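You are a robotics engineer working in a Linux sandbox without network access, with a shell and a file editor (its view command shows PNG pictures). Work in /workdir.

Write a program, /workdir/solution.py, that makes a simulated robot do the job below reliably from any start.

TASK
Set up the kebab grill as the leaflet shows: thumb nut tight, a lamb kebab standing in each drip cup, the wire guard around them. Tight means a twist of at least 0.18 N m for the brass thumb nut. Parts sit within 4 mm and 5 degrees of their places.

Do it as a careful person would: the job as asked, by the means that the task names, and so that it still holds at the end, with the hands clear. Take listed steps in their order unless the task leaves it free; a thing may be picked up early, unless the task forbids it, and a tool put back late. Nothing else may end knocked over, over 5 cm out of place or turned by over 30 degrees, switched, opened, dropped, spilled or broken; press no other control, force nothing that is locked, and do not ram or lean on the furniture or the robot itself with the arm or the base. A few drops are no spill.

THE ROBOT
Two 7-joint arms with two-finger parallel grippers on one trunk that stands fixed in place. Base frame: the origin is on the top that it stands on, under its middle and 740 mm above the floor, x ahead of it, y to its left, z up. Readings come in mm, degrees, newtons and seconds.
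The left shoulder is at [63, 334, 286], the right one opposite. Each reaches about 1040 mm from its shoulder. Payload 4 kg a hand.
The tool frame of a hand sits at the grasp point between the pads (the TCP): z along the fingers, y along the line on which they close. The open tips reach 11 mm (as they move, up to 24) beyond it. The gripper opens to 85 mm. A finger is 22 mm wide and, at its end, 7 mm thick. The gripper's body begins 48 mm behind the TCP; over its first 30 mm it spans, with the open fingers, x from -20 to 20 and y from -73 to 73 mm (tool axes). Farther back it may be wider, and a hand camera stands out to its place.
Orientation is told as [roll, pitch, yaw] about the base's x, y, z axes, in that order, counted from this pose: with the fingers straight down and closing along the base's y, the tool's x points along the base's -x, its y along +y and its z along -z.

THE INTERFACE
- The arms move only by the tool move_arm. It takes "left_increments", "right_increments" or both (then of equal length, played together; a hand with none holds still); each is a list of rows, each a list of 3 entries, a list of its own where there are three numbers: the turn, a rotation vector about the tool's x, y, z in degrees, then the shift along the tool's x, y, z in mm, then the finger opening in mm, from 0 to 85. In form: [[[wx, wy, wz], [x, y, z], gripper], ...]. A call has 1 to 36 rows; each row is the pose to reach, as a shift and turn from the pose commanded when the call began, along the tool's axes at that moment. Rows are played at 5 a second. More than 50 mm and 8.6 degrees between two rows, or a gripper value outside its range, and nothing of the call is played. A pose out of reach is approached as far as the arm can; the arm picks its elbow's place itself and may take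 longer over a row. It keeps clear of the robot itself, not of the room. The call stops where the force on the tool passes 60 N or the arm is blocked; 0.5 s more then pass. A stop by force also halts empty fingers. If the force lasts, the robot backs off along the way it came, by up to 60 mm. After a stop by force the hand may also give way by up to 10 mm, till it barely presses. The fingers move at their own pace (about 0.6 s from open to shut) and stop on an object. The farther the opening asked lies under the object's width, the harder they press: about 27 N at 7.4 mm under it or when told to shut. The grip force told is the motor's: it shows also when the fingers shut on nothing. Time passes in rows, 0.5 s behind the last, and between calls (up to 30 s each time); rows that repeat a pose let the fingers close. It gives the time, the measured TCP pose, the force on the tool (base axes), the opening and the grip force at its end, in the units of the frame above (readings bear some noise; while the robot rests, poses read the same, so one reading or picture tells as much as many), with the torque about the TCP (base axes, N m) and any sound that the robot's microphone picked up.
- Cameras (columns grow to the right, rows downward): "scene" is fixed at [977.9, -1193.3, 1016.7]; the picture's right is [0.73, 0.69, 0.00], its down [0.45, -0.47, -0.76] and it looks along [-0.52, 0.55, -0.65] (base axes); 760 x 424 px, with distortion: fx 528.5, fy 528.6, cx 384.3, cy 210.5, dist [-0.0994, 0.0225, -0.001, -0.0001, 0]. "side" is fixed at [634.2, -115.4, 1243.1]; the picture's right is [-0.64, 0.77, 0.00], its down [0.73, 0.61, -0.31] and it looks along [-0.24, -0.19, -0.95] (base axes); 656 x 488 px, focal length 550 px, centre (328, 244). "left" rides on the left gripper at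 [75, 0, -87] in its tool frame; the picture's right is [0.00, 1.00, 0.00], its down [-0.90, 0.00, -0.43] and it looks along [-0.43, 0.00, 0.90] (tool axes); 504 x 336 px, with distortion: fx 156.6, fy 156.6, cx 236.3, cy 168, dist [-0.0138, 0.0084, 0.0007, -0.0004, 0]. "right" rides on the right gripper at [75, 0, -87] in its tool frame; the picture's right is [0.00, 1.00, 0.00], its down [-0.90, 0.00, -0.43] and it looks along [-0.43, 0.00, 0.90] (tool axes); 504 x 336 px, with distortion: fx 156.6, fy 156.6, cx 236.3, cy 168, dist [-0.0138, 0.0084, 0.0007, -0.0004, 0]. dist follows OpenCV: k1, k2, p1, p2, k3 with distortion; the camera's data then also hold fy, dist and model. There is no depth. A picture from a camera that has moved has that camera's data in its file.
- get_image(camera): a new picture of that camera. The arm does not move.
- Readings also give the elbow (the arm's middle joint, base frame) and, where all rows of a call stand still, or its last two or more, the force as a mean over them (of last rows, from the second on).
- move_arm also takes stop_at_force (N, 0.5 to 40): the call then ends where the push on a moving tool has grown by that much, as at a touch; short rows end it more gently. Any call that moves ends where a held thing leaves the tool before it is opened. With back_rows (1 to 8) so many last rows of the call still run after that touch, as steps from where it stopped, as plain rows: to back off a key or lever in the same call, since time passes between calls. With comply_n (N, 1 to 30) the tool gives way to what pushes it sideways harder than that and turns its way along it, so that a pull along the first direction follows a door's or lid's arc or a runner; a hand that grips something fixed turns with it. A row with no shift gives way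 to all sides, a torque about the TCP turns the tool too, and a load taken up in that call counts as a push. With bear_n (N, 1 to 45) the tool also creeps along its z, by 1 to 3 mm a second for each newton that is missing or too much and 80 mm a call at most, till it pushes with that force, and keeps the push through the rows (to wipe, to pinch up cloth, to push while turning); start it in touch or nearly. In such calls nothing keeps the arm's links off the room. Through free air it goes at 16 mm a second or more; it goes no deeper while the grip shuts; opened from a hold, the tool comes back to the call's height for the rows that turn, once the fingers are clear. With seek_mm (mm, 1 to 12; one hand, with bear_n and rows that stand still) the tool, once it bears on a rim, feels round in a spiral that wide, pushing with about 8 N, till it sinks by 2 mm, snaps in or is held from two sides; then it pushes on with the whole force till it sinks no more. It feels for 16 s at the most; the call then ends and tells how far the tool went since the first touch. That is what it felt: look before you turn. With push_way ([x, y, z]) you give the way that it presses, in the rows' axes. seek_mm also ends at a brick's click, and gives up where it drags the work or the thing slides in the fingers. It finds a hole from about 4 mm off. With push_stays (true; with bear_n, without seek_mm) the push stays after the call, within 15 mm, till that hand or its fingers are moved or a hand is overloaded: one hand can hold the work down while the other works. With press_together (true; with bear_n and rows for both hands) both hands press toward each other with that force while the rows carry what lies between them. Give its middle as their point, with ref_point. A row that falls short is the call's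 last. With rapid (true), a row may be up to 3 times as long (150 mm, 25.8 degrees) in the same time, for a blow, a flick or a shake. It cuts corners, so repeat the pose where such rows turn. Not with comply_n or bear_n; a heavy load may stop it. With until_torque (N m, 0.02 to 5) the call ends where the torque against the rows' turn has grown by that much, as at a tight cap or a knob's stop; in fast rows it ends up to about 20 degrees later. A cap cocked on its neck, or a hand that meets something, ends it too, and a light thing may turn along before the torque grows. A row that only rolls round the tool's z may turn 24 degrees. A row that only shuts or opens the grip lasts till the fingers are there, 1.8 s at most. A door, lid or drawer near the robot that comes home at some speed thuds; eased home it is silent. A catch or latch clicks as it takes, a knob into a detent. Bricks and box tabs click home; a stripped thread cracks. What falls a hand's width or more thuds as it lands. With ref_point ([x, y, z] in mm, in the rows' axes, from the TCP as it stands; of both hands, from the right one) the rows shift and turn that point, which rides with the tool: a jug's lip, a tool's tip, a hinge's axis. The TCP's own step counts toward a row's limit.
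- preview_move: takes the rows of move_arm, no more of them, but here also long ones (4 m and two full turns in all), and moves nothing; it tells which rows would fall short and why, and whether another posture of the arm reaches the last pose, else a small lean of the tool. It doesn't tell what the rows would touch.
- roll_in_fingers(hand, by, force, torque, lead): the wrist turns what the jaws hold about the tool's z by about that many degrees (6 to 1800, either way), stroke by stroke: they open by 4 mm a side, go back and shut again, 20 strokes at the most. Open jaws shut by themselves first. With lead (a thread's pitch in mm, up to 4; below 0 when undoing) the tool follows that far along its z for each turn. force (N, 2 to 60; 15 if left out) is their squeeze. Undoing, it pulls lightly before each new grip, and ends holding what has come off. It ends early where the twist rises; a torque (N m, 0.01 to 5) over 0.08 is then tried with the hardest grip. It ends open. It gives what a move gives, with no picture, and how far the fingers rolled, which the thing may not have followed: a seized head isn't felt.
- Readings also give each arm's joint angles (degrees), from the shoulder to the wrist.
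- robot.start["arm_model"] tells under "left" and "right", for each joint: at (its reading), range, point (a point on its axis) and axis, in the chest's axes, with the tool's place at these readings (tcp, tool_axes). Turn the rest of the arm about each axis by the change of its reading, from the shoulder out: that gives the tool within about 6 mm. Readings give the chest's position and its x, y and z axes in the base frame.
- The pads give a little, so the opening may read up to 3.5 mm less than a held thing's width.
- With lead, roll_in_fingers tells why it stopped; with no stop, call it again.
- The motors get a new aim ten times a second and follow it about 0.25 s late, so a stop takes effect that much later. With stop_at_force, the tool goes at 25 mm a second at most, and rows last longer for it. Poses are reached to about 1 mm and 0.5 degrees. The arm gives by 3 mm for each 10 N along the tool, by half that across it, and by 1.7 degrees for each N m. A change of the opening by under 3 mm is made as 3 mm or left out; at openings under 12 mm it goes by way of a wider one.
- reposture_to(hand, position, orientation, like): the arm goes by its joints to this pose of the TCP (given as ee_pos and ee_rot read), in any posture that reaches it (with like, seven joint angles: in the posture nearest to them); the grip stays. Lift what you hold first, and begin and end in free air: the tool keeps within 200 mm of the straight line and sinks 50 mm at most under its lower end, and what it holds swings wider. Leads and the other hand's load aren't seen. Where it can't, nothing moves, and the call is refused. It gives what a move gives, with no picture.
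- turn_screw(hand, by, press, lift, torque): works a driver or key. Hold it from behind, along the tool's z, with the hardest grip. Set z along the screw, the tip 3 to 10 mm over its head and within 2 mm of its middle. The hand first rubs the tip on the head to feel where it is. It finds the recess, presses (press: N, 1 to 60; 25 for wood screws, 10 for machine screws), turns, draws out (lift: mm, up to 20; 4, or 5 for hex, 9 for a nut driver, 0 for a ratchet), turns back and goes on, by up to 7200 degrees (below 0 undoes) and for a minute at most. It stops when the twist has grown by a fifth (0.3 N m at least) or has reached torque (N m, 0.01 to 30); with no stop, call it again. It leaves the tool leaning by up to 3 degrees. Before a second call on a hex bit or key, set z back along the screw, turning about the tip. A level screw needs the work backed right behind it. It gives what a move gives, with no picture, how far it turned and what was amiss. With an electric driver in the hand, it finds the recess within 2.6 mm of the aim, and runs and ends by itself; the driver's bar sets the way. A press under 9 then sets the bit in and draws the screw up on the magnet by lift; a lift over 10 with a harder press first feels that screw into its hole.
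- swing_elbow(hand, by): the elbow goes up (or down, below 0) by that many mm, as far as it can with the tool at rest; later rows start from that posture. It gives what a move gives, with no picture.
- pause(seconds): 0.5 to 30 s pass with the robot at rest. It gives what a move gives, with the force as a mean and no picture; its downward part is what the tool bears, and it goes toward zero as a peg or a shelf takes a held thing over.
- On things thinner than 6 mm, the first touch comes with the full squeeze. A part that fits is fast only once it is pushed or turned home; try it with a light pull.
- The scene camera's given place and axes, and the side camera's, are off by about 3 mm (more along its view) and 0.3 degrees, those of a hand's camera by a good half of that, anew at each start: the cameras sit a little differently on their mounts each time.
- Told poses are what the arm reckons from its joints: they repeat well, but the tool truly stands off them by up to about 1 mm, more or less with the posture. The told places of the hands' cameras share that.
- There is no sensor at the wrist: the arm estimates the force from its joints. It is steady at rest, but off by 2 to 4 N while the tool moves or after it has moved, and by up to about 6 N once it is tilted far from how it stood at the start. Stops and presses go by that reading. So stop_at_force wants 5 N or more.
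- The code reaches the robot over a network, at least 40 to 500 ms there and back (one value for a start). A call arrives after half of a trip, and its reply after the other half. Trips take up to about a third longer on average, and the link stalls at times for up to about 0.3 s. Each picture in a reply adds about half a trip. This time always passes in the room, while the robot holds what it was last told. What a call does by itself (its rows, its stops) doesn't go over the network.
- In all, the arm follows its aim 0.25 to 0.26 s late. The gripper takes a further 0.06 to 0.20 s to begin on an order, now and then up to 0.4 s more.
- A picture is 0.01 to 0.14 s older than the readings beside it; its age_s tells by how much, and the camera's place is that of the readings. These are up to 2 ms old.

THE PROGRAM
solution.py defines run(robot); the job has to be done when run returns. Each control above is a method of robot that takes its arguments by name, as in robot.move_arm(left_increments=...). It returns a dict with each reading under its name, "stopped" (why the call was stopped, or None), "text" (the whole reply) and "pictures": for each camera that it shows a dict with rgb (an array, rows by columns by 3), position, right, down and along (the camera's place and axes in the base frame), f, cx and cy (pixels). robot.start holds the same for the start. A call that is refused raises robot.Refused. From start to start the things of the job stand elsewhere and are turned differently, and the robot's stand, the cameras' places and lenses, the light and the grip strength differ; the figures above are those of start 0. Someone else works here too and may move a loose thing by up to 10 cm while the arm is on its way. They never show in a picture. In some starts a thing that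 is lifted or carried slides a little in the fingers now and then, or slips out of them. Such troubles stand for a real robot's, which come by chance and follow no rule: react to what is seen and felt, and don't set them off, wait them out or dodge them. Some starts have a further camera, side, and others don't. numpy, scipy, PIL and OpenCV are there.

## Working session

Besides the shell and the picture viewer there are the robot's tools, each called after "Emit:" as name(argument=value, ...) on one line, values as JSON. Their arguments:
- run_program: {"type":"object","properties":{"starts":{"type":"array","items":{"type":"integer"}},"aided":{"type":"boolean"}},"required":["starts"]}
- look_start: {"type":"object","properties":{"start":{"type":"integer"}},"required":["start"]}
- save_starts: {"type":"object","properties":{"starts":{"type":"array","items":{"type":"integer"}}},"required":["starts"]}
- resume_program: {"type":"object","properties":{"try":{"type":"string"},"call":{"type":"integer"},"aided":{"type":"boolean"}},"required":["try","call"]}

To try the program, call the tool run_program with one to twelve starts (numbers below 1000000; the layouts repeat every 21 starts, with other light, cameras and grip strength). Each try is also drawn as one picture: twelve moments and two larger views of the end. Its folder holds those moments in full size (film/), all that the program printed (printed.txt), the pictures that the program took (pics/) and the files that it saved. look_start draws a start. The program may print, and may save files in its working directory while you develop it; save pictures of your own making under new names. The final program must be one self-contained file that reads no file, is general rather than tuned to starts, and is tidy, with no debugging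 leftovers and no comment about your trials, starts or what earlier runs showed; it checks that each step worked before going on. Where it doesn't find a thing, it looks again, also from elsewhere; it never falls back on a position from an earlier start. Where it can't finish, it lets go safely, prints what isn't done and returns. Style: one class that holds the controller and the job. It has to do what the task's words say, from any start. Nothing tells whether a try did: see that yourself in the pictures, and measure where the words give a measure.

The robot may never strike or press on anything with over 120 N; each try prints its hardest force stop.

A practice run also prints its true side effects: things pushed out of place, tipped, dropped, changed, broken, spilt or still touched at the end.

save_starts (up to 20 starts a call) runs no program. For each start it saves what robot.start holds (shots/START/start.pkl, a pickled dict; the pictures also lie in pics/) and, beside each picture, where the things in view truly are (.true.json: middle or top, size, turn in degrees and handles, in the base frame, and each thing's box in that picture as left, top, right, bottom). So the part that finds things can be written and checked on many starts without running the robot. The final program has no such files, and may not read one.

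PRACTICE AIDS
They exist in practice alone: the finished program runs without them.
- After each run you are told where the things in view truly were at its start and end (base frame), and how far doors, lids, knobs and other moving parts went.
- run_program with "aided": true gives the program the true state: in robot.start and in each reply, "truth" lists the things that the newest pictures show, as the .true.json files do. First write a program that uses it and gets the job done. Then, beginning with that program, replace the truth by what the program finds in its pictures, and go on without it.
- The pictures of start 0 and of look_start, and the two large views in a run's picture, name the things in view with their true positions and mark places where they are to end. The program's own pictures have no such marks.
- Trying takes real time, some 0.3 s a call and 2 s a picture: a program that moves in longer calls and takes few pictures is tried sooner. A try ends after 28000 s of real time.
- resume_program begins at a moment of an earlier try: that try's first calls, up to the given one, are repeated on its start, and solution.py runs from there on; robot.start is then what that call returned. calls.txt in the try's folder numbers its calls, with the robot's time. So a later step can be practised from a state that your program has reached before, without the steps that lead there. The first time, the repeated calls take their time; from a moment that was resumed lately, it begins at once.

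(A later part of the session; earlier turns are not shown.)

View /workdir/tmp/a.png

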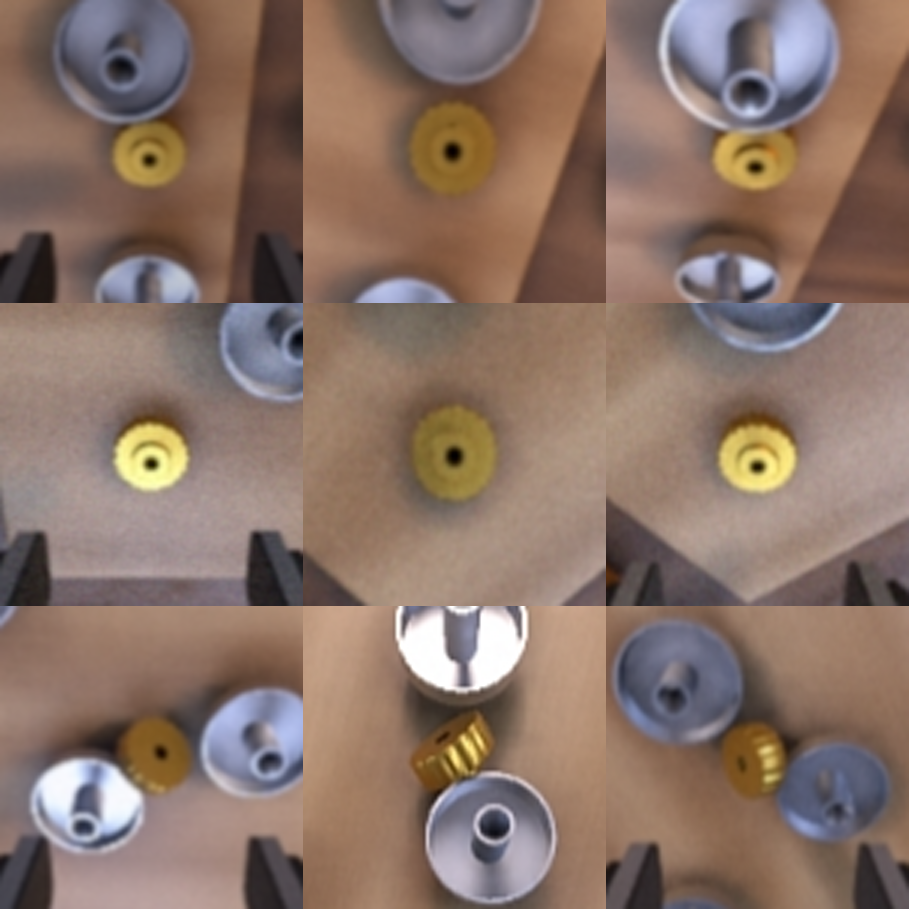

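```bash
cd /workdir && wc -l dev/src/*.py && cat dev/src/0_head.py dev/src/1_motion.py
```

```text
   104 dev/src/0_head.py
   359 dev/src/1_motion.py
   249 dev/src/2_plan.py
   113 dev/src/3_vision.py
   108 dev/src/4_find.py
   280 dev/src/5_parts.py
   111 dev/src/5_zfallen.py
   181 dev/src/6_scene.py
   316 dev/src/7_job.py
  1821 total
"""Set up the kebab grill as its leaflet shows.

Lengths are in mm and angles in degrees. Poses are 4x4 frames in the robot's base frame. A part's
frame has its origin in the middle of its foot and z along its axis.
"""
import contextlib
import itertools
from types import SimpleNamespace as Item

import cv2
import numpy as np
from scipy import ndimage, optimize
from scipy.spatial.transform import Rotation

HANDS = ('left', 'right')
UP = np.array([0., 0., 1.])

# The robot.
UPPER_ARM, FOREARM, WRIST = 420.8, 314.4, 309.4
PAD_HALF, FINGER_LINK = 11., 57.15
CAMERA = np.array([75., 0., -87.])
HAND_BOXES = [((62, 98), (-24, 24), (-118, -83)), ((38, 62), (-15, 15), (-120, -105)),
              ((-56, -31), (-22, 22), (-125, -82)), ((55, 85), (-45, 45), (-190, -145))]
HAND_DRUMS = [(38, -100), (38, -120), (46, -142), (46, -175), (46, -210), (46, -250), (50, -300)]
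STAND = [(0., 0., 50., -1., 130.), (-60., 0., 40., -1., 130.), (-105., 0., 40., -1., 1500.)]

# The grill.
BASE_RADIUS, PLATE_RADIUS, PLATE_Z, STUD_Z, GUARD_RADIUS = 107., 94., 48., 204., 97.5
SEATS, SEAT_CIRCLE, SEAT_RADIUS, SEAT_Z = 7, 68., 18., 54.
BOARD_HALF, BOARD_Z = np.array([124., 148.]), 10.
RACK_HALF, RACK_Z, HOLE_Z = np.array([110., 46.]), 35., 10.
HOLES = np.array([(30. * index, 26. * (-1) ** index, 0.) for index in range(-3, 4)])
NUT_Z, NUT_TORQUE = 196., .35
CUBES = np.array([46., 75., 104., 133.])

# Each kind of part as a stack of cylinders (radius, from, to).
SHAPES = {
    'ring': [(26., 0., 10.), (17., 10., 17.)],
    'tube': [(23., 0., 130.)],
    'cap': [(17.5, 0., 6.), (25., 6., 14.)],
    'nut': [(7.5, 0., 5.), (14.7, 5., 16.)],
    'cup': [(15., 0., 8.), (23.3, 8., 20.), (6.5, 20., 34.)],
    'kebab': [(2.25, 0., 36.), (13.5, 36., 141.), (6.3, 141., 180.)],
    'guard': [(100., 0., 148.)],
}
# What shows of each in a picture: rims (radius, height, weight; a weight under 0 marks a lower rim,
# of which the near half shows), a dark hole (height, radius in it, radius on its wall, weight) and
# straight sides (radius, from, to, weight).
MARKS = {
    'ring': Item(rims=[(26.2, 10., .4), (26.2, 0., -.1), (8.8, 17.3, .25), (17., 17.3, .1)], hole=(17., 6., 13., .2),
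                 sides=None),
    'tube': Item(rims=[(23., 130., .35), (18.3, 130., .2), (23., 0., -.15)], hole=None, sides=(23., 5., 125., .5)),
    'cap': Item(rims=[(25.2, 13.5, .55), (25.2, 6., -.1), (3., 14., .15)], hole=(14., 1., 7., .25), sides=None),
    'nut': Item(rims=[(14.5, 16., .55), (14.5, 4., -.1), (3., 16., .15)], hole=(16., 1., 7., .25), sides=None),
    'cup': Item(rims=[(23.7, 20.5, .6), (4., 33.7, .3)], hole=(33.7, 2., 5.7, .15), sides=None),
    'kebab': Item(rims=[(6., 180., .4)], hole=None, sides=(6.2, 146., 177., .6)),
    'guard': Item(rims=[(97.5, 148., .5), (97.5, 77., .25), (97.5, 16.5, .25)], hole=None, sides=None),
}
# How each is gripped: height of the pads' lowest corner over the foot, length of the contact above
# it, finger gap before the grip, width in the grip, opening asked (what may break is pressed less),
# and the tool's leans, the preferred one first.
GRIPS = {
    'ring': Item(low=2.5, length=8., gap=68., width=50., shut=43., tilts=(40, 44, -54, -58)),
    'tube': Item(low=98., length=30., gap=68., width=46., shut=38., tilts=(0, 15, -15, 30, -30)),
    'cap': Item(low=3.5, length=14., gap=68., width=50., shut=0., tilts=(0, 15, -15, 30, -30)),
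    'nut': Item(low=4.5, length=12., gap=50., width=29., shut=0., tilts=(0, 15, -15, 30, -30)),
    'cup': Item(low=22., length=12., gap=32., width=13., shut=0., tilts=(22, 15, 30, 38, 46, 54, -30, -38)),
    'kebab': Item(low=148., length=32., gap=34., width=12.5, shut=7., tilts=(15, 0, 25)),
    'guard': Item(low=133., length=15., gap=30., width=4.5, shut=0., tilts=(0,)),
}
# Where the pads may hold a part that lies awkwardly (from, to, width), and the tilts at which it may
# be set down on the way, the better ones first: let go at one of the first group, it falls upright.
ZONES = {'ring': [(0., 10., 50.)], 'tube': [(70., 125., 46.)], 'cap': [(6., 14., 50.)], 'nut': [(5., 16., 29.)],
         'cup': [(21., 34., 13.), (8., 20., 46.), (0., 8., 30.)], 'guard': [],
         'kebab': [(148., 180., 12.5), *((cube - 9, cube + 9, 27.) for cube in CUBES)]}
RESTS = {'ring': [(0, 25, 45, 60), (66,), (85,), (180,)], 'cap': [(0, 25, 45, 60, 70), (78,), (180,)],
         'nut': [(0, 25, 45, 58), (66, 90), (180,)], 'cup': [(0, 20, 35), (60, 80), (138,)],
         'tube': [(0,), (90,)], 'kebab': [(90,)], 'guard': [(0,)]}
# Where each goes: the height of its foot, and how far over that it is aimed, first can catch, and
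# may seem to stand when it is home.
PLACES = {
    'ring': Item(z=48., drop=175., entry=130., slack=3.),
    'tube': Item(z=58., drop=168., entry=7., slack=4.),
    'cap': Item(z=182., drop=45., entry=22., slack=3.),
    'nut': Item(z=201., drop=30., entry=3., slack=3.),
    'cup': Item(z=48., drop=40., entry=6., slack=3.),
    'kebab': Item(z=58., drop=45., entry=24., slack=6.),
    'guard': Item(z=40., drop=222., entry=8., slack=7.5),
}


class KebabGrill:
    """The controller of the two arms and the job that they do."""

    def __init__(self, robot):
        self.robot, self.now = robot, robot.start
        self.shoulder = {hand: self.now['chest position'] + np.array([60., side, 0.])
                         for hand, side in zip(HANDS, (330., -330.))}
        self.aim = {hand: self.pose(hand) for hand in HANDS}
        self.gap, self.opening = dict.fromkeys(HANDS, 85.), dict.fromkeys(HANDS, 85.)
        self.load, self.mount, self.busy, self.doubt = dict.fromkeys(HANDS), {}, None, None
        self.grill, self.front, self.area, self.board, self.rack = None, 0., None, None, None
        self.parts, self.cups, self.unknown, self.misses, self.tried = [], {}, [], [], []

    # ---------------------------------------------------------------- frames

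    @staticmethod
    def frame(position=(0., 0., 0.), axes=np.eye(3)):
        position, axes = np.asarray(position, float), np.asarray(axes, float)
        out = np.zeros(np.broadcast_shapes(position.shape[:-1], axes.shape[:-2]) + (4, 4))
        out[..., :3, :3], out[..., :3, 3], out[..., 3, 3] = axes, position, 1.
        return out

    @staticmethod
    def shifted(pose, by):
        by = np.asarray(by, float)
        out = pose + np.zeros(by.shape[:-1] + (4, 4))
        out[..., :3, 3] += by
        return out

    @staticmethod
    def turn(vector):
        vector = np.asarray(vector, float)
        matrices = Rotation.from_rotvec(vector.reshape(-1, 3), degrees=True).as_matrix()
        return matrices.reshape(vector.shape[:-1] + (3, 3))

    @classmethod
    def spin(cls, angle):
        return cls.turn(np.multiply.outer(angle, UP))

    @staticmethod
    def swing(start, end):
        """The shortest turn from one direction to another, as a rotation vector."""
        normal = np.cross(start, end)
        size = np.linalg.norm(normal, axis=-1, keepdims=True)
        angle = np.degrees(np.arctan2(size, np.sum(start * end, -1, keepdims=True)))
        return np.where(size > 1e-9, normal / np.maximum(size, 1e-9), [1., 0., 0.]) * angle

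    @staticmethod
    def flat(angle):
        angle = np.radians(angle)
        return np.stack([np.cos(angle), np.sin(angle), np.zeros_like(angle)], -1)

    @staticmethod
    def bearing(vector):
        return np.degrees(np.arctan2(vector[..., 1], vector[..., 0]))

    @staticmethod
    def wrap(angle, period=360.):
        return (angle + period / 2) % period - period / 2

    @staticmethod
    def apply(pose, points):
        return points @ np.swapaxes(pose[..., :3, :3], -1, -2) + pose[..., None, :3, 3]

    @classmethod
    def facing(cls, heading, tilt=0.):
        """Tool axes with the camera toward `heading`; the wrist leans that way by `tilt`."""
        lean = cls.turn(np.multiply.outer(tilt, [0., -1., 0.]))
        return cls.spin(heading) @ np.diag([1., -1., -1.]) @ lean

    @classmethod
    def line(cls, start, end, step=45., turn=8.):
        """Poses on the straight way to `end`, without `start`."""
        shift = end[:3, 3] - start[:3, 3]
        vector = Rotation.from_matrix(start[:3, :3].T @ end[:3, :3]).as_rotvec(degrees=True)
        count = int(np.ceil(max(np.linalg.norm(shift) / step, np.linalg.norm(vector) / turn, 1.)))
        share = np.arange(1, count + 1)[:, None] / count
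        return cls.frame(start[:3, 3] + share * shift, start[:3, :3] @ cls.turn(share * vector))

    # ---------------------------------------------------------------- the arms

    def pose(self, hand):
        axes = Rotation.from_euler('xyz', self.now[hand + '_ee_rot'], degrees=True).as_matrix()
        return self.frame(self.now[hand + '_ee_pos'], axes @ np.diag([-1., 1., -1.]))

    def posture(self, hand, poses):
        """The elbow-up posture of tool poses, with `slack`, its least distance to a joint limit."""
        x, z = poses[..., :3, 0], poses[..., :3, 2]
        wrist = poses[..., :3, 3] - WRIST * z - self.shoulder[hand]
        span, radius = np.linalg.norm(wrist, axis=-1), np.hypot(wrist[..., 0], wrist[..., 1])
        azimuth = self.bearing(wrist)
        out = self.flat(azimuth)
        cosine = (span ** 2 + UPPER_ARM ** 2 - FOREARM ** 2) / (2 * span * UPPER_ARM)
        rise = np.arctan2(wrist[..., 2], radius) + np.arccos(np.clip(cosine, -1, 1))
        elbow = UPPER_ARM * (np.cos(rise)[..., None] * out + np.sin(rise)[..., None] * UP)
        fore = (wrist - elbow) / np.linalg.norm(wrist - elbow, axis=-1, keepdims=True)
        normal, side = np.cross(fore, z), np.cross(UP, out)
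        across = np.cross(z, normal)

        def angle(start, end, about):
            return np.degrees(np.arctan2(np.sum(np.cross(start, end) * about, -1), np.sum(start * end, -1)))

        bend = np.degrees(np.arccos(np.clip(np.sum(fore * z, -1), -1, 1)))
        twist, roll = angle(side, normal, fore), angle(across, x, z)
        slack = np.min([(span - 250) / 3, (724 - span) / 2, (radius - 110) / 3, bend - 14, 113 - bend,
                        115 - abs(twist), (150 - abs(roll)) / 2, (135 - abs(azimuth)) / 2], axis=0)
        mirror = np.sign(self.shoulder[hand][1])
        fold = np.degrees(rise - np.arctan2(fore[..., 2], np.sum(fore * out, -1)))
        joints = [-mirror * azimuth, 90 - np.degrees(rise), 0., fold, mirror * twist, bend, mirror * roll]
        return Item(slack=slack, roll=roll, joints=joints,
                    elbow=elbow + self.shoulder[hand], wrist=wrist + self.shoulder[hand])

    @staticmethod
    def tip_reach(opening):
        """How far the finger tips stand beyond the TCP."""
        return np.sqrt(FINGER_LINK ** 2 - (opening / 2 - 6.) ** 2) - 33.2

    @classmethod
    def finger_boxes(cls, opening):
        """The fingers and their knuckles as boxes (x, y and z ranges) in the tool frame."""
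        tip, half, wide = cls.tip_reach(opening), opening / 2, 61 + 12 * np.sqrt(opening / 85)
        finger = np.array([[(-11, 11), (half, half + 6.5), (tip - 7, tip)],
                           [(-11, 11), (half, half + 13.5), (tip - 42, tip - 7)],
                           [(-14, 14), (half + 3, half + 31), (tip - 62, tip - 46)]])
        return [*finger, *(finger * [[1], [-1], [1]]), np.array([(-20, 20), (-wide, wide), (-90, -48)])]

    @staticmethod
    def box_points(box, step):
        grid = np.stack(np.meshgrid(*[np.linspace(a, b, int(np.ceil(abs(b - a) / step)) + 1) for a, b in box],
                                    indexing='ij'), -1)
        inner = np.zeros(grid.shape[:3], bool)
        inner[1:-1, 1:-1, 1:-1] = True
        return grid[~inner]

    @classmethod
    def hand_points(cls, *openings):
        """Points on the outside of the gripper, its camera and the wrist, in the tool frame."""
        boxes = [box for opening in openings for box in cls.finger_boxes(opening)[:-1]]
        boxes += [cls.finger_boxes(max(openings))[-1], *HAND_BOXES]
        drums = [radius * cls.flat(np.arange(0, 360, 22.5)) + z * UP for radius, z in HAND_DRUMS]
        return np.vstack([cls.box_points(box, 15.) for box in boxes] + drums)

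    @classmethod
    def part_points(cls, kind):
        """Points on the outside of a part, in its own frame."""
        rings = []
        for radius, low, high in SHAPES[kind]:
            around = radius * cls.flat(np.linspace(0, 360, int(max(4, radius / 3)) + 2, endpoint=False))
            rings += [around + z * UP for z in np.linspace(low, high, int((high - low) / 40) + 2)]
        return np.vstack(rings)

    def body_points(self, hand):
        """The hand as it is now, with what it holds."""
        points, load = self.hand_points(self.gap[hand]), self.load[hand]
        if load is None:
            return points
        return np.vstack([points, self.apply(load.hold, self.part_points(load.kind))])

    @staticmethod
    def distance(points, posts):
        """For each group of points, the least distance to upright cylinders (x, y, radius, from, to)."""
        low, high = points.min(axis=(0, 1)), points.max(axis=(0, 1))
        least = np.full(len(points), 60., np.float32)
        x, y, z = np.moveaxis(points.astype(np.float32), -1, 0).copy()
        for px, py, radius, bottom, top in np.asarray(posts, np.float32):
            reach = radius + 60
            if low[0] - reach < px < high[0] + reach and low[1] - reach < py < high[1] + reach and low[2] < top + 60:
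                side = np.sqrt((x - px) ** 2 + (y - py) ** 2) - radius
                least = np.minimum(least, np.maximum(side, np.maximum(z - top, bottom - z)).min(axis=1))
        return least

    def fence(self, points):
        """How far points keep inside the work area; the room behind and beside it is unknown."""
        back, right, left = self.area
        x, y, z = np.moveaxis(points, -1, 0)
        over = np.minimum(60 + .45 * z, 180)
        low = np.minimum(x - back, np.minimum(y - right, left - y)) + over
        high = np.minimum(x - min(back - 180, -150), np.minimum(y - min(right - 180, -450), max(left + 180, 450) - y))
        return np.maximum(low, np.minimum(high, z - 320)).min(axis=-1)

    def clearance(self, hand, poses, points, posts):
        """How far the given tool points and the forearm stay from the posts and the fence, for each pose."""
        arm, (back, right, left) = self.posture(hand, poses), self.area
        fore = arm.wrist[:, None] + np.linspace(0, 1, 5)[:, None] * (arm.elbow - arm.wrist)[:, None]
        thick = np.array(posts) + [0, 0, 48, -48, 48]
        own = np.hypot(*(thick[:, :2] - self.shoulder[hand][:2]).T) < 1
        points, (x, y, _) = self.apply(poses, points), arm.elbow.T
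        return np.min([self.distance(points, posts), self.distance(fore, thick[~own]), self.fence(points), self.fence(fore) - 45,
                       x - max(back - 240, -130), y - min(right - 80, -385), max(left + 80, 385) - y], axis=0)

    def rest_pose(self, hand):
        """Where a hand waits: high, and well to its own side of the grill."""
        side = np.sign(self.shoulder[hand][1])
        aside = (self.grill[1] - self.shoulder[hand][1]) * side + 500 if self.grill is not None else 0.
        azimuth = side * np.clip(np.degrees(np.arcsin(np.clip(aside / 400, -1, 1))), -20, 70)
        return self.frame(self.shoulder[hand] * [1, 1, 0] + 400 * self.flat(azimuth) + 410 * UP, self.facing(azimuth))

    def robot_posts(self, hand, moving=False):
        """The robot's stand and the other arm as posts; the other arm at rest, unless `hand` is moving now."""
        other = HANDS[hand == 'left']
        pose = self.aim[other] if moving else self.rest_pose(other)
        arm = self.posture(other, pose)
        joints = [self.shoulder[other], arm.elbow, arm.wrist, pose[:3, 3] - 60 * pose[:3, 2]]
        posts = [(*self.shoulder[side][:2], 62., -1., 350.) for side in HANDS] + STAND
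        for start, end, radius in zip(joints, joints[1:], (70., 70., 100.)):
            posts += [(x, y, radius, z - 70, z + 70) for x, y, z in np.linspace(start, end, 5)]
        return posts

    def polar(self, hand, pose):
        """A tool pose as azimuth, radius and height about the arm's column, two leans and a spin."""
        offset = pose[:3, 3] - self.shoulder[hand]
        azimuth = self.bearing(offset)
        axes = self.spin(-azimuth) @ pose[:3, :3]
        lean = self.swing(-UP, axes[:, 2])
        roll = self.posture(hand, pose).roll
        spin = self.wrap(self.bearing(self.turn(-lean) @ axes[:, 0]) + roll) - roll
        return np.array([azimuth, np.hypot(*offset[:2]), pose[2, 3], lean[0], lean[1], spin])

    def sweep(self, hand, knots):
        """Tool poses, one a row, through knots given as by `polar`."""
        pieces = []
        for start, end in zip(knots, knots[1:]):
            change = end - start
            length = np.linalg.norm([np.radians(change[0]) * max(start[1], end[1]), change[1], change[2]])
            angle = abs(change[0] + change[5]) + np.hypot(*change[3:5]) + abs(change[0]) * np.sin(
                np.radians(max(np.hypot(*start[3:5]), np.hypot(*end[3:5]))))
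            count = int(np.ceil(max(length / 44, angle / 8.2) - 1e-3))
            pieces.append(start + np.arange(1, count + 1)[:, None] / max(count, 1) * change)
        way = np.vstack(pieces + [knots[-1]])
        position = self.shoulder[hand] * [1, 1, 0] + way[:, 1:2] * self.flat(way[:, 0]) + way[:, 2:3] * UP
        lean = self.turn(np.c_[way[:, 3:5], np.zeros(len(way))])
        return self.frame(position, self.spin(way[:, 0]) @ lean @ self.facing(way[:, 5]))

    def route(self, hand, goal):
        """The shortest of a family of ways to `goal` that keeps within reach and clear of everything.
        A load is kept back from the table's front edge if that can be done."""
        start, load = self.aim[hand], self.load[hand]
        first, last = self.polar(hand, start), self.polar(hand, goal)
        points, posts = self.body_points(hand), self.posts(hand, moving=True)
        ends = np.array([start, goal])
        slack = min(0., self.posture(hand, ends).slack.min() - 3)
        room = np.minimum(self.clearance(hand, ends, points, posts) - 2, 22.)

        def raised(knot, height, radius=None):
            knot = knot.copy()
            knot[2] = max(knot[2], height)
            if radius:
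                knot[1], knot[3:5] = radius, 0.
            return knot

        def heights(poses):
            body = self.apply(poses, points)
            return (body[..., 2] - self.floor(body, 12.)).min(axis=1)

        ways = []
        for height in (0., 100., 160., 240., 290., 350., 420., 480.):
            for rise in (1., .5, 0.):
                for sink in (1., .5, 0.):
                    up = raised(first, first[2] + rise * (height - first[2]))
                    down = raised(last, last[2] + sink * (height - last[2]))
                    middles = [[], [raised((first + last) / 2, height)]]
                    for radius in (380., 500.):
                        middles += [[raised((first + last) / 2, height, radius)],
                                    [raised(first, height, radius), raised(last, height, radius)]]
                    ways += [np.array([first, up, *middle, down, last]) for middle in middles]
        weights, lowest = np.array([7., 1., 1., 5., 5., 3.]), min(heights(ends).min(), 30.) - 1
        ways = sorted({tuple(np.round(way, 1).ravel()): way for way in ways}.values(),
                      key=lambda way: np.linalg.norm(np.diff(way, axis=0) * weights, axis=1).sum())
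        for margin in (0., 80., np.inf) if load else (np.inf,):
            for knots in ways:
                poses = self.sweep(hand, knots)
                if load:
                    ahead = (np.r_[ends, poses] @ load.hold @ [0., 0., SHAPES[load.kind][-1][2] / 2, 1.])[:, :1]
                    poses = self.shifted(poses, np.minimum(max(*ahead[:2, 0], self.grill[0] + 40) + margin - ahead[2:], 0) * [1, 0, 0])
                if self.posture(hand, poses).slack.min() < slack:
                    continue
                away = np.linalg.norm(poses[:, None, :3, 3] - ends[:, :3, 3], axis=-1)
                needed = np.minimum((room + np.maximum(away - 150, 0) / 5).min(axis=1), 22.)
                if heights(poses).min() >= lowest and np.all(self.clearance(hand, poses, points, posts) >= needed):
                    return np.vstack([self.line(before, after, 49., 8.5) for before, after in zip([start, *poses], poses)])
        return None

    def play(self, hand, poses, **options):
        """Send tool poses as rows. Returns whether the arm was stopped or fell short."""
        for first in range(0, len(poses), 20):
            rows = poses[first:first + 20]
            steps = np.linalg.inv(self.aim[hand]) @ rows
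            turns = Rotation.from_matrix(steps[:, :3, :3]).as_rotvec(degrees=True)
            increments = [[turn.tolist(), step[:3, 3].tolist(), float(self.opening[hand])]
                          for turn, step in zip(turns, steps)]
            self.now = self.robot.move_arm(**{hand + '_increments': increments}, **options)
            reached = self.pose(hand)
            error = np.linalg.inv(rows[-1]) @ reached
            short = np.linalg.norm(error[:3, 3]) > 8 or Rotation.from_matrix(error[:3, :3]).magnitude() > .07
            if self.now['stopped'] or short:
                self.aim[hand] = reached
                return True
            self.aim[hand] = rows[-1]
        return False

    def move(self, hand, goal, step=45., **options):
        return self.play(hand, self.line(self.aim[hand], goal, step), **options)

    def fingers(self, hand, opening):
        """Open or shut the fingers and return the gap between them."""
        self.opening[hand] = opening
        self.play(hand, np.array([self.aim[hand]] * 3))
        self.gap[hand] = float(np.clip(self.now[hand + '_opening'], 0, 85))
        return self.now[hand + '_opening']

    def settle(self, hand, goal, within=.35, tries=3):
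        """Trim the tool's measured pose, or that of its load's foot, toward `goal`."""
        hold = self.load[hand].hold if self.load[hand] else np.eye(4)
        for _ in range(tries):
            error = ((goal - self.pose(hand)) @ hold)[:3, 3]
            if np.hypot(*error[:2]) < within:
                return
            self.move(hand, self.shifted(self.aim[hand], error))

    def raise_elbow(self, hand):
        """The elbow wanders as the arm moves; bring it back on top."""
        top = self.posture(hand, self.aim[hand]).elbow
        if np.linalg.norm(top - self.now[hand + '_elbow']) > 80:
            self.now = self.robot.swing_elbow(hand=hand, by=float(top[2] - self.now[hand + '_elbow'][2] + 20))

    def unwind(self, hand):
        """Rise, and get into the elbow-up posture that the planning counts on."""
        height = 470. if self.load[hand] else 390.
        self.move(hand, self.shifted(self.aim[hand], max(height - self.aim[hand][2, 3], 0.) * UP))
        if np.abs(np.subtract(self.now[hand + '_joint angles'], self.posture(hand, self.aim[hand]).joints)).max() > 75:
            azimuth, radius = self.polar(hand, self.aim[hand])[:2]
            position = self.shoulder[hand] * [1, 1, 0] + np.clip(radius, 350, 450) * self.flat(azimuth) + (height + 20) * UP
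            goal = self.frame(position, self.facing(azimuth))
            self.now = self.robot.reposture_to(
                hand=hand, position=position.tolist(), orientation=[0., 0., float(self.wrap(azimuth + 180))],
                like=[float(angle) for angle in self.posture(hand, goal).joints])
            self.aim[hand] = self.pose(hand)

    def rest(self, hand):
        goal = self.rest_pose(hand)
        return np.linalg.norm(self.aim[hand][:3, 3] - goal[:3, 3]) < 30 or self.follow(hand, goal)

    def travel(self, hand, goal):
        """Bring the other hand to rest and this one to `goal`. False if there is no clear way."""
        other = HANDS[hand == 'left']
        if not self.rest(other):
            self.rest(hand)
            self.rest(other)
        self.busy = hand
        return self.follow(hand, goal)

    def follow(self, hand, goal):
        for _ in range(2):
            poses = self.route(hand, goal)
            if poses is None:
                return False
            for piece in np.array_split(poses, -(-len(poses) // 16)):
                if self.play(hand, piece):
                    break
                self.raise_elbow(hand)
            else:
                return True
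            if self.now['stopped']:
                raise RuntimeError(f"the {hand} hand was stopped on its way ({self.now['stopped']})")
            self.unwind(hand)
        return False

    def rise(self, hand, least):
        """Go straight up by `least`, and on till the hand and its load are clear of what stands about."""
        poses = self.shifted(self.aim[hand], np.arange(least, 260., 10.)[:, None] * UP)
        room = self.clearance(hand, poses, self.body_points(hand), self.posts(hand, moving=True))
        return self.move(hand, poses[np.argmax(room > min(room.max() - 1, 8.))], 18.)
```

```bash
cd /workdir && cat dev/src/2_plan.py
```

```text
    # ---------------------------------------------------------------- planning grips

    def part_posts(self, part):
        foot, axis = part.pose[:3, 3], part.pose[:3, 2]
        lean = np.hypot(*axis[:2])
        posts = []
        for radius, low, high in SHAPES[part.kind]:
            count = int(lean * (high - low) / 10) + 1
            for along in low + (np.arange(count) + .5) * (high - low) / count:
                x, y, z = foot + along * axis
                half = (high - low) / count / 2
                posts.append((x, y, radius + half * lean / 2, -1., z + half * abs(axis[2]) + radius * lean))
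        if part.kind == 'guard':
            posts += [(*(foot + side * 104 * part.pose[:3, 0])[:2], 19., -1., foot[2] + 148) for side in (-1, 1)]
        return posts

    def posts(self, hand, skip=None, moving=False):
        """Everything that stands about, as upright cylinders (x, y, radius, from, to)."""
        posts = self.robot_posts(hand, moving) + self.unknown
        if self.grill is not None:
            x, y = self.grill[:2]
            posts += [(x, y, BASE_RADIUS, -1., PLATE_Z - 6), (x, y, 8.5, -1., 178.), (x, y, 3., -1., STUD_Z)]
            posts += [(*seat[:2], 21., -1., SEAT_Z) for seat in self.seats(self.grill, self.front)]
        for part in self.parts:
            if part is not skip and not any(part is load for load in self.load.values()):
                posts += self.part_posts(part)
        return posts

    @classmethod
    def seats(cls, grill, front):
        return grill[..., None, :] + SEAT_CIRCLE * cls.flat(np.add.outer(front, np.arange(SEATS) * 360 / SEATS))

    def floor(self, points, grow=0.):
        """The height of the top under the given points, or of the board, the rack or the plate on it."""
        height = np.zeros(points.shape[:-1])
        for slab, half, top in ((self.board, BOARD_HALF, BOARD_Z), (self.rack, RACK_HALF, RACK_Z)):
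            if slab is not None:
                x, y, _ = np.moveaxis((points - slab[:3, 3]) @ slab[:3, :3], -1, 0)
                height = np.where((abs(x) < half[0] + grow) & (abs(y) < half[1] + grow), top, height)
        if self.grill is not None:
            x, y, _ = np.moveaxis(points - self.grill, -1, 0)
            height = np.where(np.hypot(x, y) < PLATE_RADIUS + grow, PLATE_Z, height)
        return height

    def sunk(self, poses, points, grow=0.):
        """For each pose, how deep the lowest of the points is under the floor."""
        body = self.apply(poses, points)
        return (self.floor(body, grow) - body[..., 2]).max(axis=-1)

    def grip_frame(self, kind, tilt, rise=0.):
        """The tool in a part's frame, the camera toward x, leaning by `tilt`."""
        grip, angle = GRIPS[kind], np.radians(max(abs(tilt), .01))
        middle, slope = (grip.length - rise) / 2, np.tan(angle)
        corner = -(max(-middle / slope, middle * slope - 2 * PAD_HALF / np.cos(angle)) + middle * slope) / 2
        tip = [np.copysign(1, tilt) * (corner - PAD_HALF * np.cos(angle)), 0., grip.low + rise + PAD_HALF * np.sin(angle)]
        axes = self.facing(0., tilt)
        return self.frame(tip - self.tip_reach(grip.width) * axes[:, 2], axes)

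    def alike(self, kind, pose):
        """The poses at which a part looks the same as at `pose`."""
        poses = pose @ self.frame(axes=self.spin(np.arange(0., 360., 180. if kind == 'guard' else 10.)))
        if kind == 'tube' and pose[2, 2] < .5:
            return np.r_[poses, poses @ self.frame(130 * UP, self.turn([180., 0., 0.]))]
        return poses

    def usual_grips(self, kind):
        """The ways to hold an upright part; the guard is held by its top wire, between two kebabs."""
        usual = GRIPS[kind]
        if kind == 'guard':
            frames = [(0., self.frame(GUARD_RADIUS * self.flat(angle) + 156.5 * UP, self.facing(angle + side)))
                      for angle in (np.arange(SEATS) + .5) * 360 / SEATS - 90 for side in (-90, 90)
                      if abs(self.wrap(angle, 180.)) > 25]
        else:
            frames = [(.08 * abs(abs(tilt) - abs(usual.tilts[0])) + rise + (tilt < 0), self.grip_frame(kind, tilt, rise))
                      for tilt in usual.tilts for rise in (0., 2.5)]
        return [Item(cost=cost, local=local, gap=usual.gap, width=usual.width, shut=usual.shut, pivot=usual.low, odd=False)
                for cost, local in frames]

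    def odd_grips(self, part, zones, cramped=False):
        """For each of the zones of a part as it lies, and each tilt of the tool, the grip with the longest contact.
        In a cramped spot the fingers open less, and the hand leans sideways."""
        solid, poses = [(0., 0., *drum) for drum in SHAPES[part.kind]], self.alike(part.kind, part.pose)[:36]
        rolls, more = ([-2, 0, 2, 16, 18, 20], 10.) if cramped else ([0, 18], 18.)
        poses = poses[(abs(poses[:, 2, 1]).argmin() + np.array(rolls)) % 36]
        sides, depths = (grid.ravel() for grid in np.meshgrid(np.linspace(-9., 9., 9), [1.5, 3., 4.5, 6.5, 10., 15.]))
        grips = {}
        for low, high, width in zones:
            tip, pivot, meat = self.tip_reach(width), (low + high) / 2, part.kind == 'kebab' and width > 20
            floor = self.floor(self.apply(part.pose, pivot * UP[None]), -3.)[0] + 1.5
            shut, spread = (np.vstack([self.box_points(box, 8.) for box in self.finger_boxes(gap)]) for gap in (width + 4, width + more))
            touched = np.stack(np.meshgrid([-2., 0., 2.], [0.], np.arange(low + .5, high)), -1).reshape(-1, 3)
            for pose, tilt in itertools.product(poses, np.arange(-180., 180., 15. if meat else 7.5)):
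                axes = self.facing(0., tilt)
                if pose[2, :3] @ axes[:, 2] > -.3:
                    continue
                frames = self.frame(pivot * UP - np.c_[sides, 0 * sides, tip - depths] @ axes.T, axes)
                x, _, z = np.moveaxis(self.apply(np.linalg.inv(frames), touched), -1, 0)
                contact = ((abs(x) < PAD_HALF - 1) & (z < tip - 1) & (z > tip - 36)).sum(axis=1) / 3
                costs = .5 * np.maximum(10 - contact, 0) + 3 * (1 - contact / (high - low)) + .05 * abs(sides) + .05 * abs(depths - 6)
                for index in np.argsort(costs):
                    way = self.shifted(frames[index], np.multiply.outer([0., 12., 24.], pose[2, :3]))
                    fingers = np.vstack([self.apply(way[0], shut), *self.apply(way, spread)])
                    if contact[index] > 3 and self.apply(pose, fingers)[:, 2].min() > floor and self.distance(fingers[None], solid) > 1:
                        grips[low, tilt, index] = Item(
                            cost=costs[index] + meat * (10 + abs(pivot - 90) / 15), local=frames[index], gap=width + more, width=width,
                            shut=None if meat else max(GRIPS[part.kind].shut, width - 6.5), pivot=pivot, tilt=tilt, odd=True)
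                        break
        return list(grips.values())

    def onward_grips(self, part):
        """The grips with which a part can go straight to its place. A kebab's tip has to be in the camera's sight."""
        if part.kind == 'kebab' and not self.stands('kebab', part.pose):
            return [Item(**dict(vars(grip), cost=grip.cost + .3 * max(abs(grip.tilt) - 45, 0) + 6 * (grip.tilt < 0)))
                    for grip in self.odd_grips(part, ZONES['kebab'][:1]) if -50 < grip.tilt < 65]
        return self.usual_grips(part.kind) if part.pose[2, 2] > .5 else []

    def rate(self, hand, poses, lifts, points, posts):
        """How well the tool can come straight down to each pose; under 0 it can't."""
        way = self.shifted(poses[:, None], np.multiply.outer(lifts, UP))
        slack = self.posture(hand, way).slack.min(axis=1)
        score = np.where(slack < 0, slack - 50, slack)
        good = np.flatnonzero(slack >= 0)
        if len(good):
            room = self.clearance(hand, way[good].reshape(-1, 4, 4), points, posts).reshape(len(good), -1).min(axis=1)
            room = np.where(self.sunk(poses[good], points, 3.) > -1., -5., room)
            score[good] = np.minimum(np.minimum(slack[good], 12.), room - 2) + .05 * (
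                np.minimum(slack[good], 30.) + np.minimum(room, 30.)) * (room > 2)
        return score

    def best_pick(self, hand, part, grip):
        """The best side to take a part from, and its rating; a side that has failed is a last choice."""
        poses = self.alike(part.kind, part.pose) @ grip.local
        score = self.rate(hand, poses, [0., 20., 45., 75.], self.hand_points(grip.gap, grip.width), self.posts(hand, part))
        score -= 8 * abs(poses[:, 2, 1]) * (score > 8)
        for miss in self.misses:
            again = (np.linalg.norm(poses[:, :3, 3] - miss[:3, 3], axis=1) < 25) & (abs(poses[:, :3, 1] @ miss[:3, 1]) > .85)
            score[again & (score > 0) & (poses[:, :3, 2] @ miss[:3, 2] > .9)] /= 10
        return score.max(), poses[score.argmax()]

    def best_put(self, hand, part, grip, goal):
        """The best side to put a part down from, and its rating. On a stopover it may fall the last bit."""
        poses, posts = goal.poses @ grip.local, np.array(self.posts(hand, part))
        points, fall = self.hand_points(grip.width + goal.spread, grip.width), 0.
        if not goal.final:
            fall = np.clip(self.sunk(poses, self.box_points([(-11, 11), (-40, 40), (0, self.tip_reach(grip.width))], 99.)) + 2, 0, 9)
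            poses = self.shifted(poses, fall[:, None] * UP)
        elif part.kind != 'guard':
            under = (np.hypot(*(posts[:, :2] - goal.pose[:2, 3]).T) < 5) & (posts[:, 2] > 15)
            posts[under, 4] = np.minimum(posts[under, 4], goal.pose[2, 3] - 12)
        score = self.rate(hand, poses, np.linspace(0., goal.drop, 4), points, posts) * (1 - fall / 30)
        return score.max(), poses[score.argmax()]

    def plan(self, part, grips, goals, hands=HANDS):
        """The best hand, grip and two tool poses that take a part to one of the goals, or None."""
        best = None
        for grip, hand in itertools.product(sorted(grips, key=lambda grip: grip.cost), hands):
            take = None
            for goal in goals:
                if best is not None and best.score > min(15., 1.1 * (take or 15.) + 1.5) - grip.cost - goal.cost:
                    continue
                take, pick = self.best_pick(hand, part, grip) if take is None else (take, pick)
                if take < 0:
                    break
                leave, put = self.best_put(hand, part, grip, goal)
                score = min(take, leave) + .1 * max(take, leave) - grip.cost - goal.cost
                if leave >= 0 and (best is None or score > best.score):
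                    best = Item(score=score, part=part, hand=hand, grip=grip, goal=goal, pick=pick, put=put, grips=grips)
        return best

    def goal(self, kind, seat=None, cost=0.):
        """The place of a part on the grill."""
        place = PLACES[kind]
        foot = self.grill if seat is None else self.seats(self.grill, self.front)[seat]
        if kind == 'kebab':
            foot = self.cups[seat].pose[:3, 3] * [1, 1, 0]
        pose = self.frame(foot + place.z * UP, self.spin(self.front + 90))
        return Item(pose=pose, poses=pose[None] if kind == 'guard' else self.alike(kind, pose), drop=place.drop,
                    entry=place.entry, spread=12., seat=seat, cost=cost, final=True)

    def goals(self, kind):
        """The free places for a kind of part; of the seats, those nearest to a shoulder come first."""
        if kind not in ('cup', 'kebab'):
            return [self.goal(kind)]
        seats, taken = self.seats(self.grill, self.front), [part.seat for part in self.parts if part.placed and part.kind == kind]
        order = np.argsort(np.min([np.linalg.norm(seats - spot, axis=1) for spot in self.shoulder.values()], axis=0))
        return [self.goal(kind, seat, 2. * rank) for rank, seat in enumerate(seat for seat in order if seat not in taken)]

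    def resting(self, kind, spots, headings, tilt):
        """Poses of a part that rests on the floor with its middle over the spots, tilted toward the headings."""
        axes = self.spin(headings) @ self.turn([0., tilt, 0.])
        poses = self.frame(spots - SHAPES[kind][-1][2] / 2 * axes[..., 2], axes)
        return self.shifted(poses, self.sunk(poses, self.part_points(kind))[..., None] * UP)

    def free_poses(self, part):
        """Poses on free level spots, upright or for a kebab lying; first those near, on the board and off the edge."""
        back, right, left = self.area
        spots = self.grid((back + 40, right + 40), (self.grill[0] + 150, left - 40), 50.).reshape(-1, 1, 3)
        costs = (np.linalg.norm(spots - (self.middle(part) + self.grill) / 2, axis=-1) - 100 * (self.floor(spots) == BOARD_Z)
                 + 2 * np.maximum(spots[..., 0] - self.grill[0] - 70, 0))
        headings, tilt = (np.arange(0., 360., 45.), 90.) if part.kind == 'kebab' else (np.zeros(1), 0.)
        poses = self.resting(part.kind, spots[costs.ravel().argsort()], headings, tilt).reshape(-1, 4, 4)
        body = self.apply(poses, self.part_points(part.kind))
        level = np.ptp(np.c_[self.floor(body, 15.), self.floor(body, -15.)], axis=1) == 0
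        return poses[level & (self.distance(body, self.posts(HANDS[0], part)) > 35) & (self.floor(body).max(axis=1) <= BOARD_Z)]

    def stopovers(self, part, goals):
        """A few free spots from which a hand can take the part on to one of the goals."""
        start, stops, grips = part.pose, [], None
        for part.pose in self.free_poses(part)[:80]:
            if all(np.linalg.norm(stop.pose[:3, 3] - part.pose[:3, 3]) > 80 for stop in stops) and len(stops) < 7:
                grips = grips or self.onward_grips(part)
                plan = self.plan(part, grips, goals)
                if plan and plan.score > 2:
                    stops.append(Item(pose=part.pose, spot=self.middle(part) * [1, 1, 0], cost=4 + len(stops) / 2 - plan.score / 4))
        part.pose = start
        return stops

    def relay(self, part, goals):
        """A plan that sets a part down in the open and more upright, so that another grip can take it on."""
        kind, stops, headings = part.kind, self.stopovers(part, goals), np.arange(0., 360., 10.)
        self.tried.append(self.middle(part))
        for cramped in (False, True):
            grips = self.odd_grips(part, ZONES[kind], cramped) + (self.usual_grips(kind) if part.pose[2, 2] > .5 else [])
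            for tilts in RESTS[kind]:
                plan = self.plan(part, grips, [
                    Item(poses=self.alike(kind, stop.pose) if kind == 'kebab' else
                         np.concatenate([self.resting(kind, stop.spot, headings, side) for side in {tilt, -tilt}]),
                         drop=45., spread=40. if kind == 'cup' else 20., cost=stop.cost + .12 * (tilt - tilts[0]), final=False)
                    for tilt in tilts for stop in stops if tilt < 100 or not any(np.hypot(*(stop.spot - spot)[:2]) < 40 for spot in self.tried)])
                if plan:
                    return plan
        return None

    def choose(self, kind):
        """The plan for the next part of a kind: what has fallen comes first, and a stopover last."""
        goals, plans = self.goals(kind), []
        parts = sorted(self.loose(kind), key=lambda part: not part.fallen)
        for part in parts:
            plan = self.plan(part, self.onward_grips(part), goals)
            if part.fallen and (plan is None or plan.score < -8):
                plan = self.relay(part, goals) or plan
            plans += [plan] if plan else []
            if plan and (part.fallen or plan.score > 9):
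                return plan
        for part in parts:
            plans = plans or [plan for plan in [not part.fallen and self.relay(part, goals)] if plan]
        if not plans:
            raise RuntimeError(f'no hand gets a grip on a {kind}')
        return max(plans, key=lambda plan: plan.score)
```

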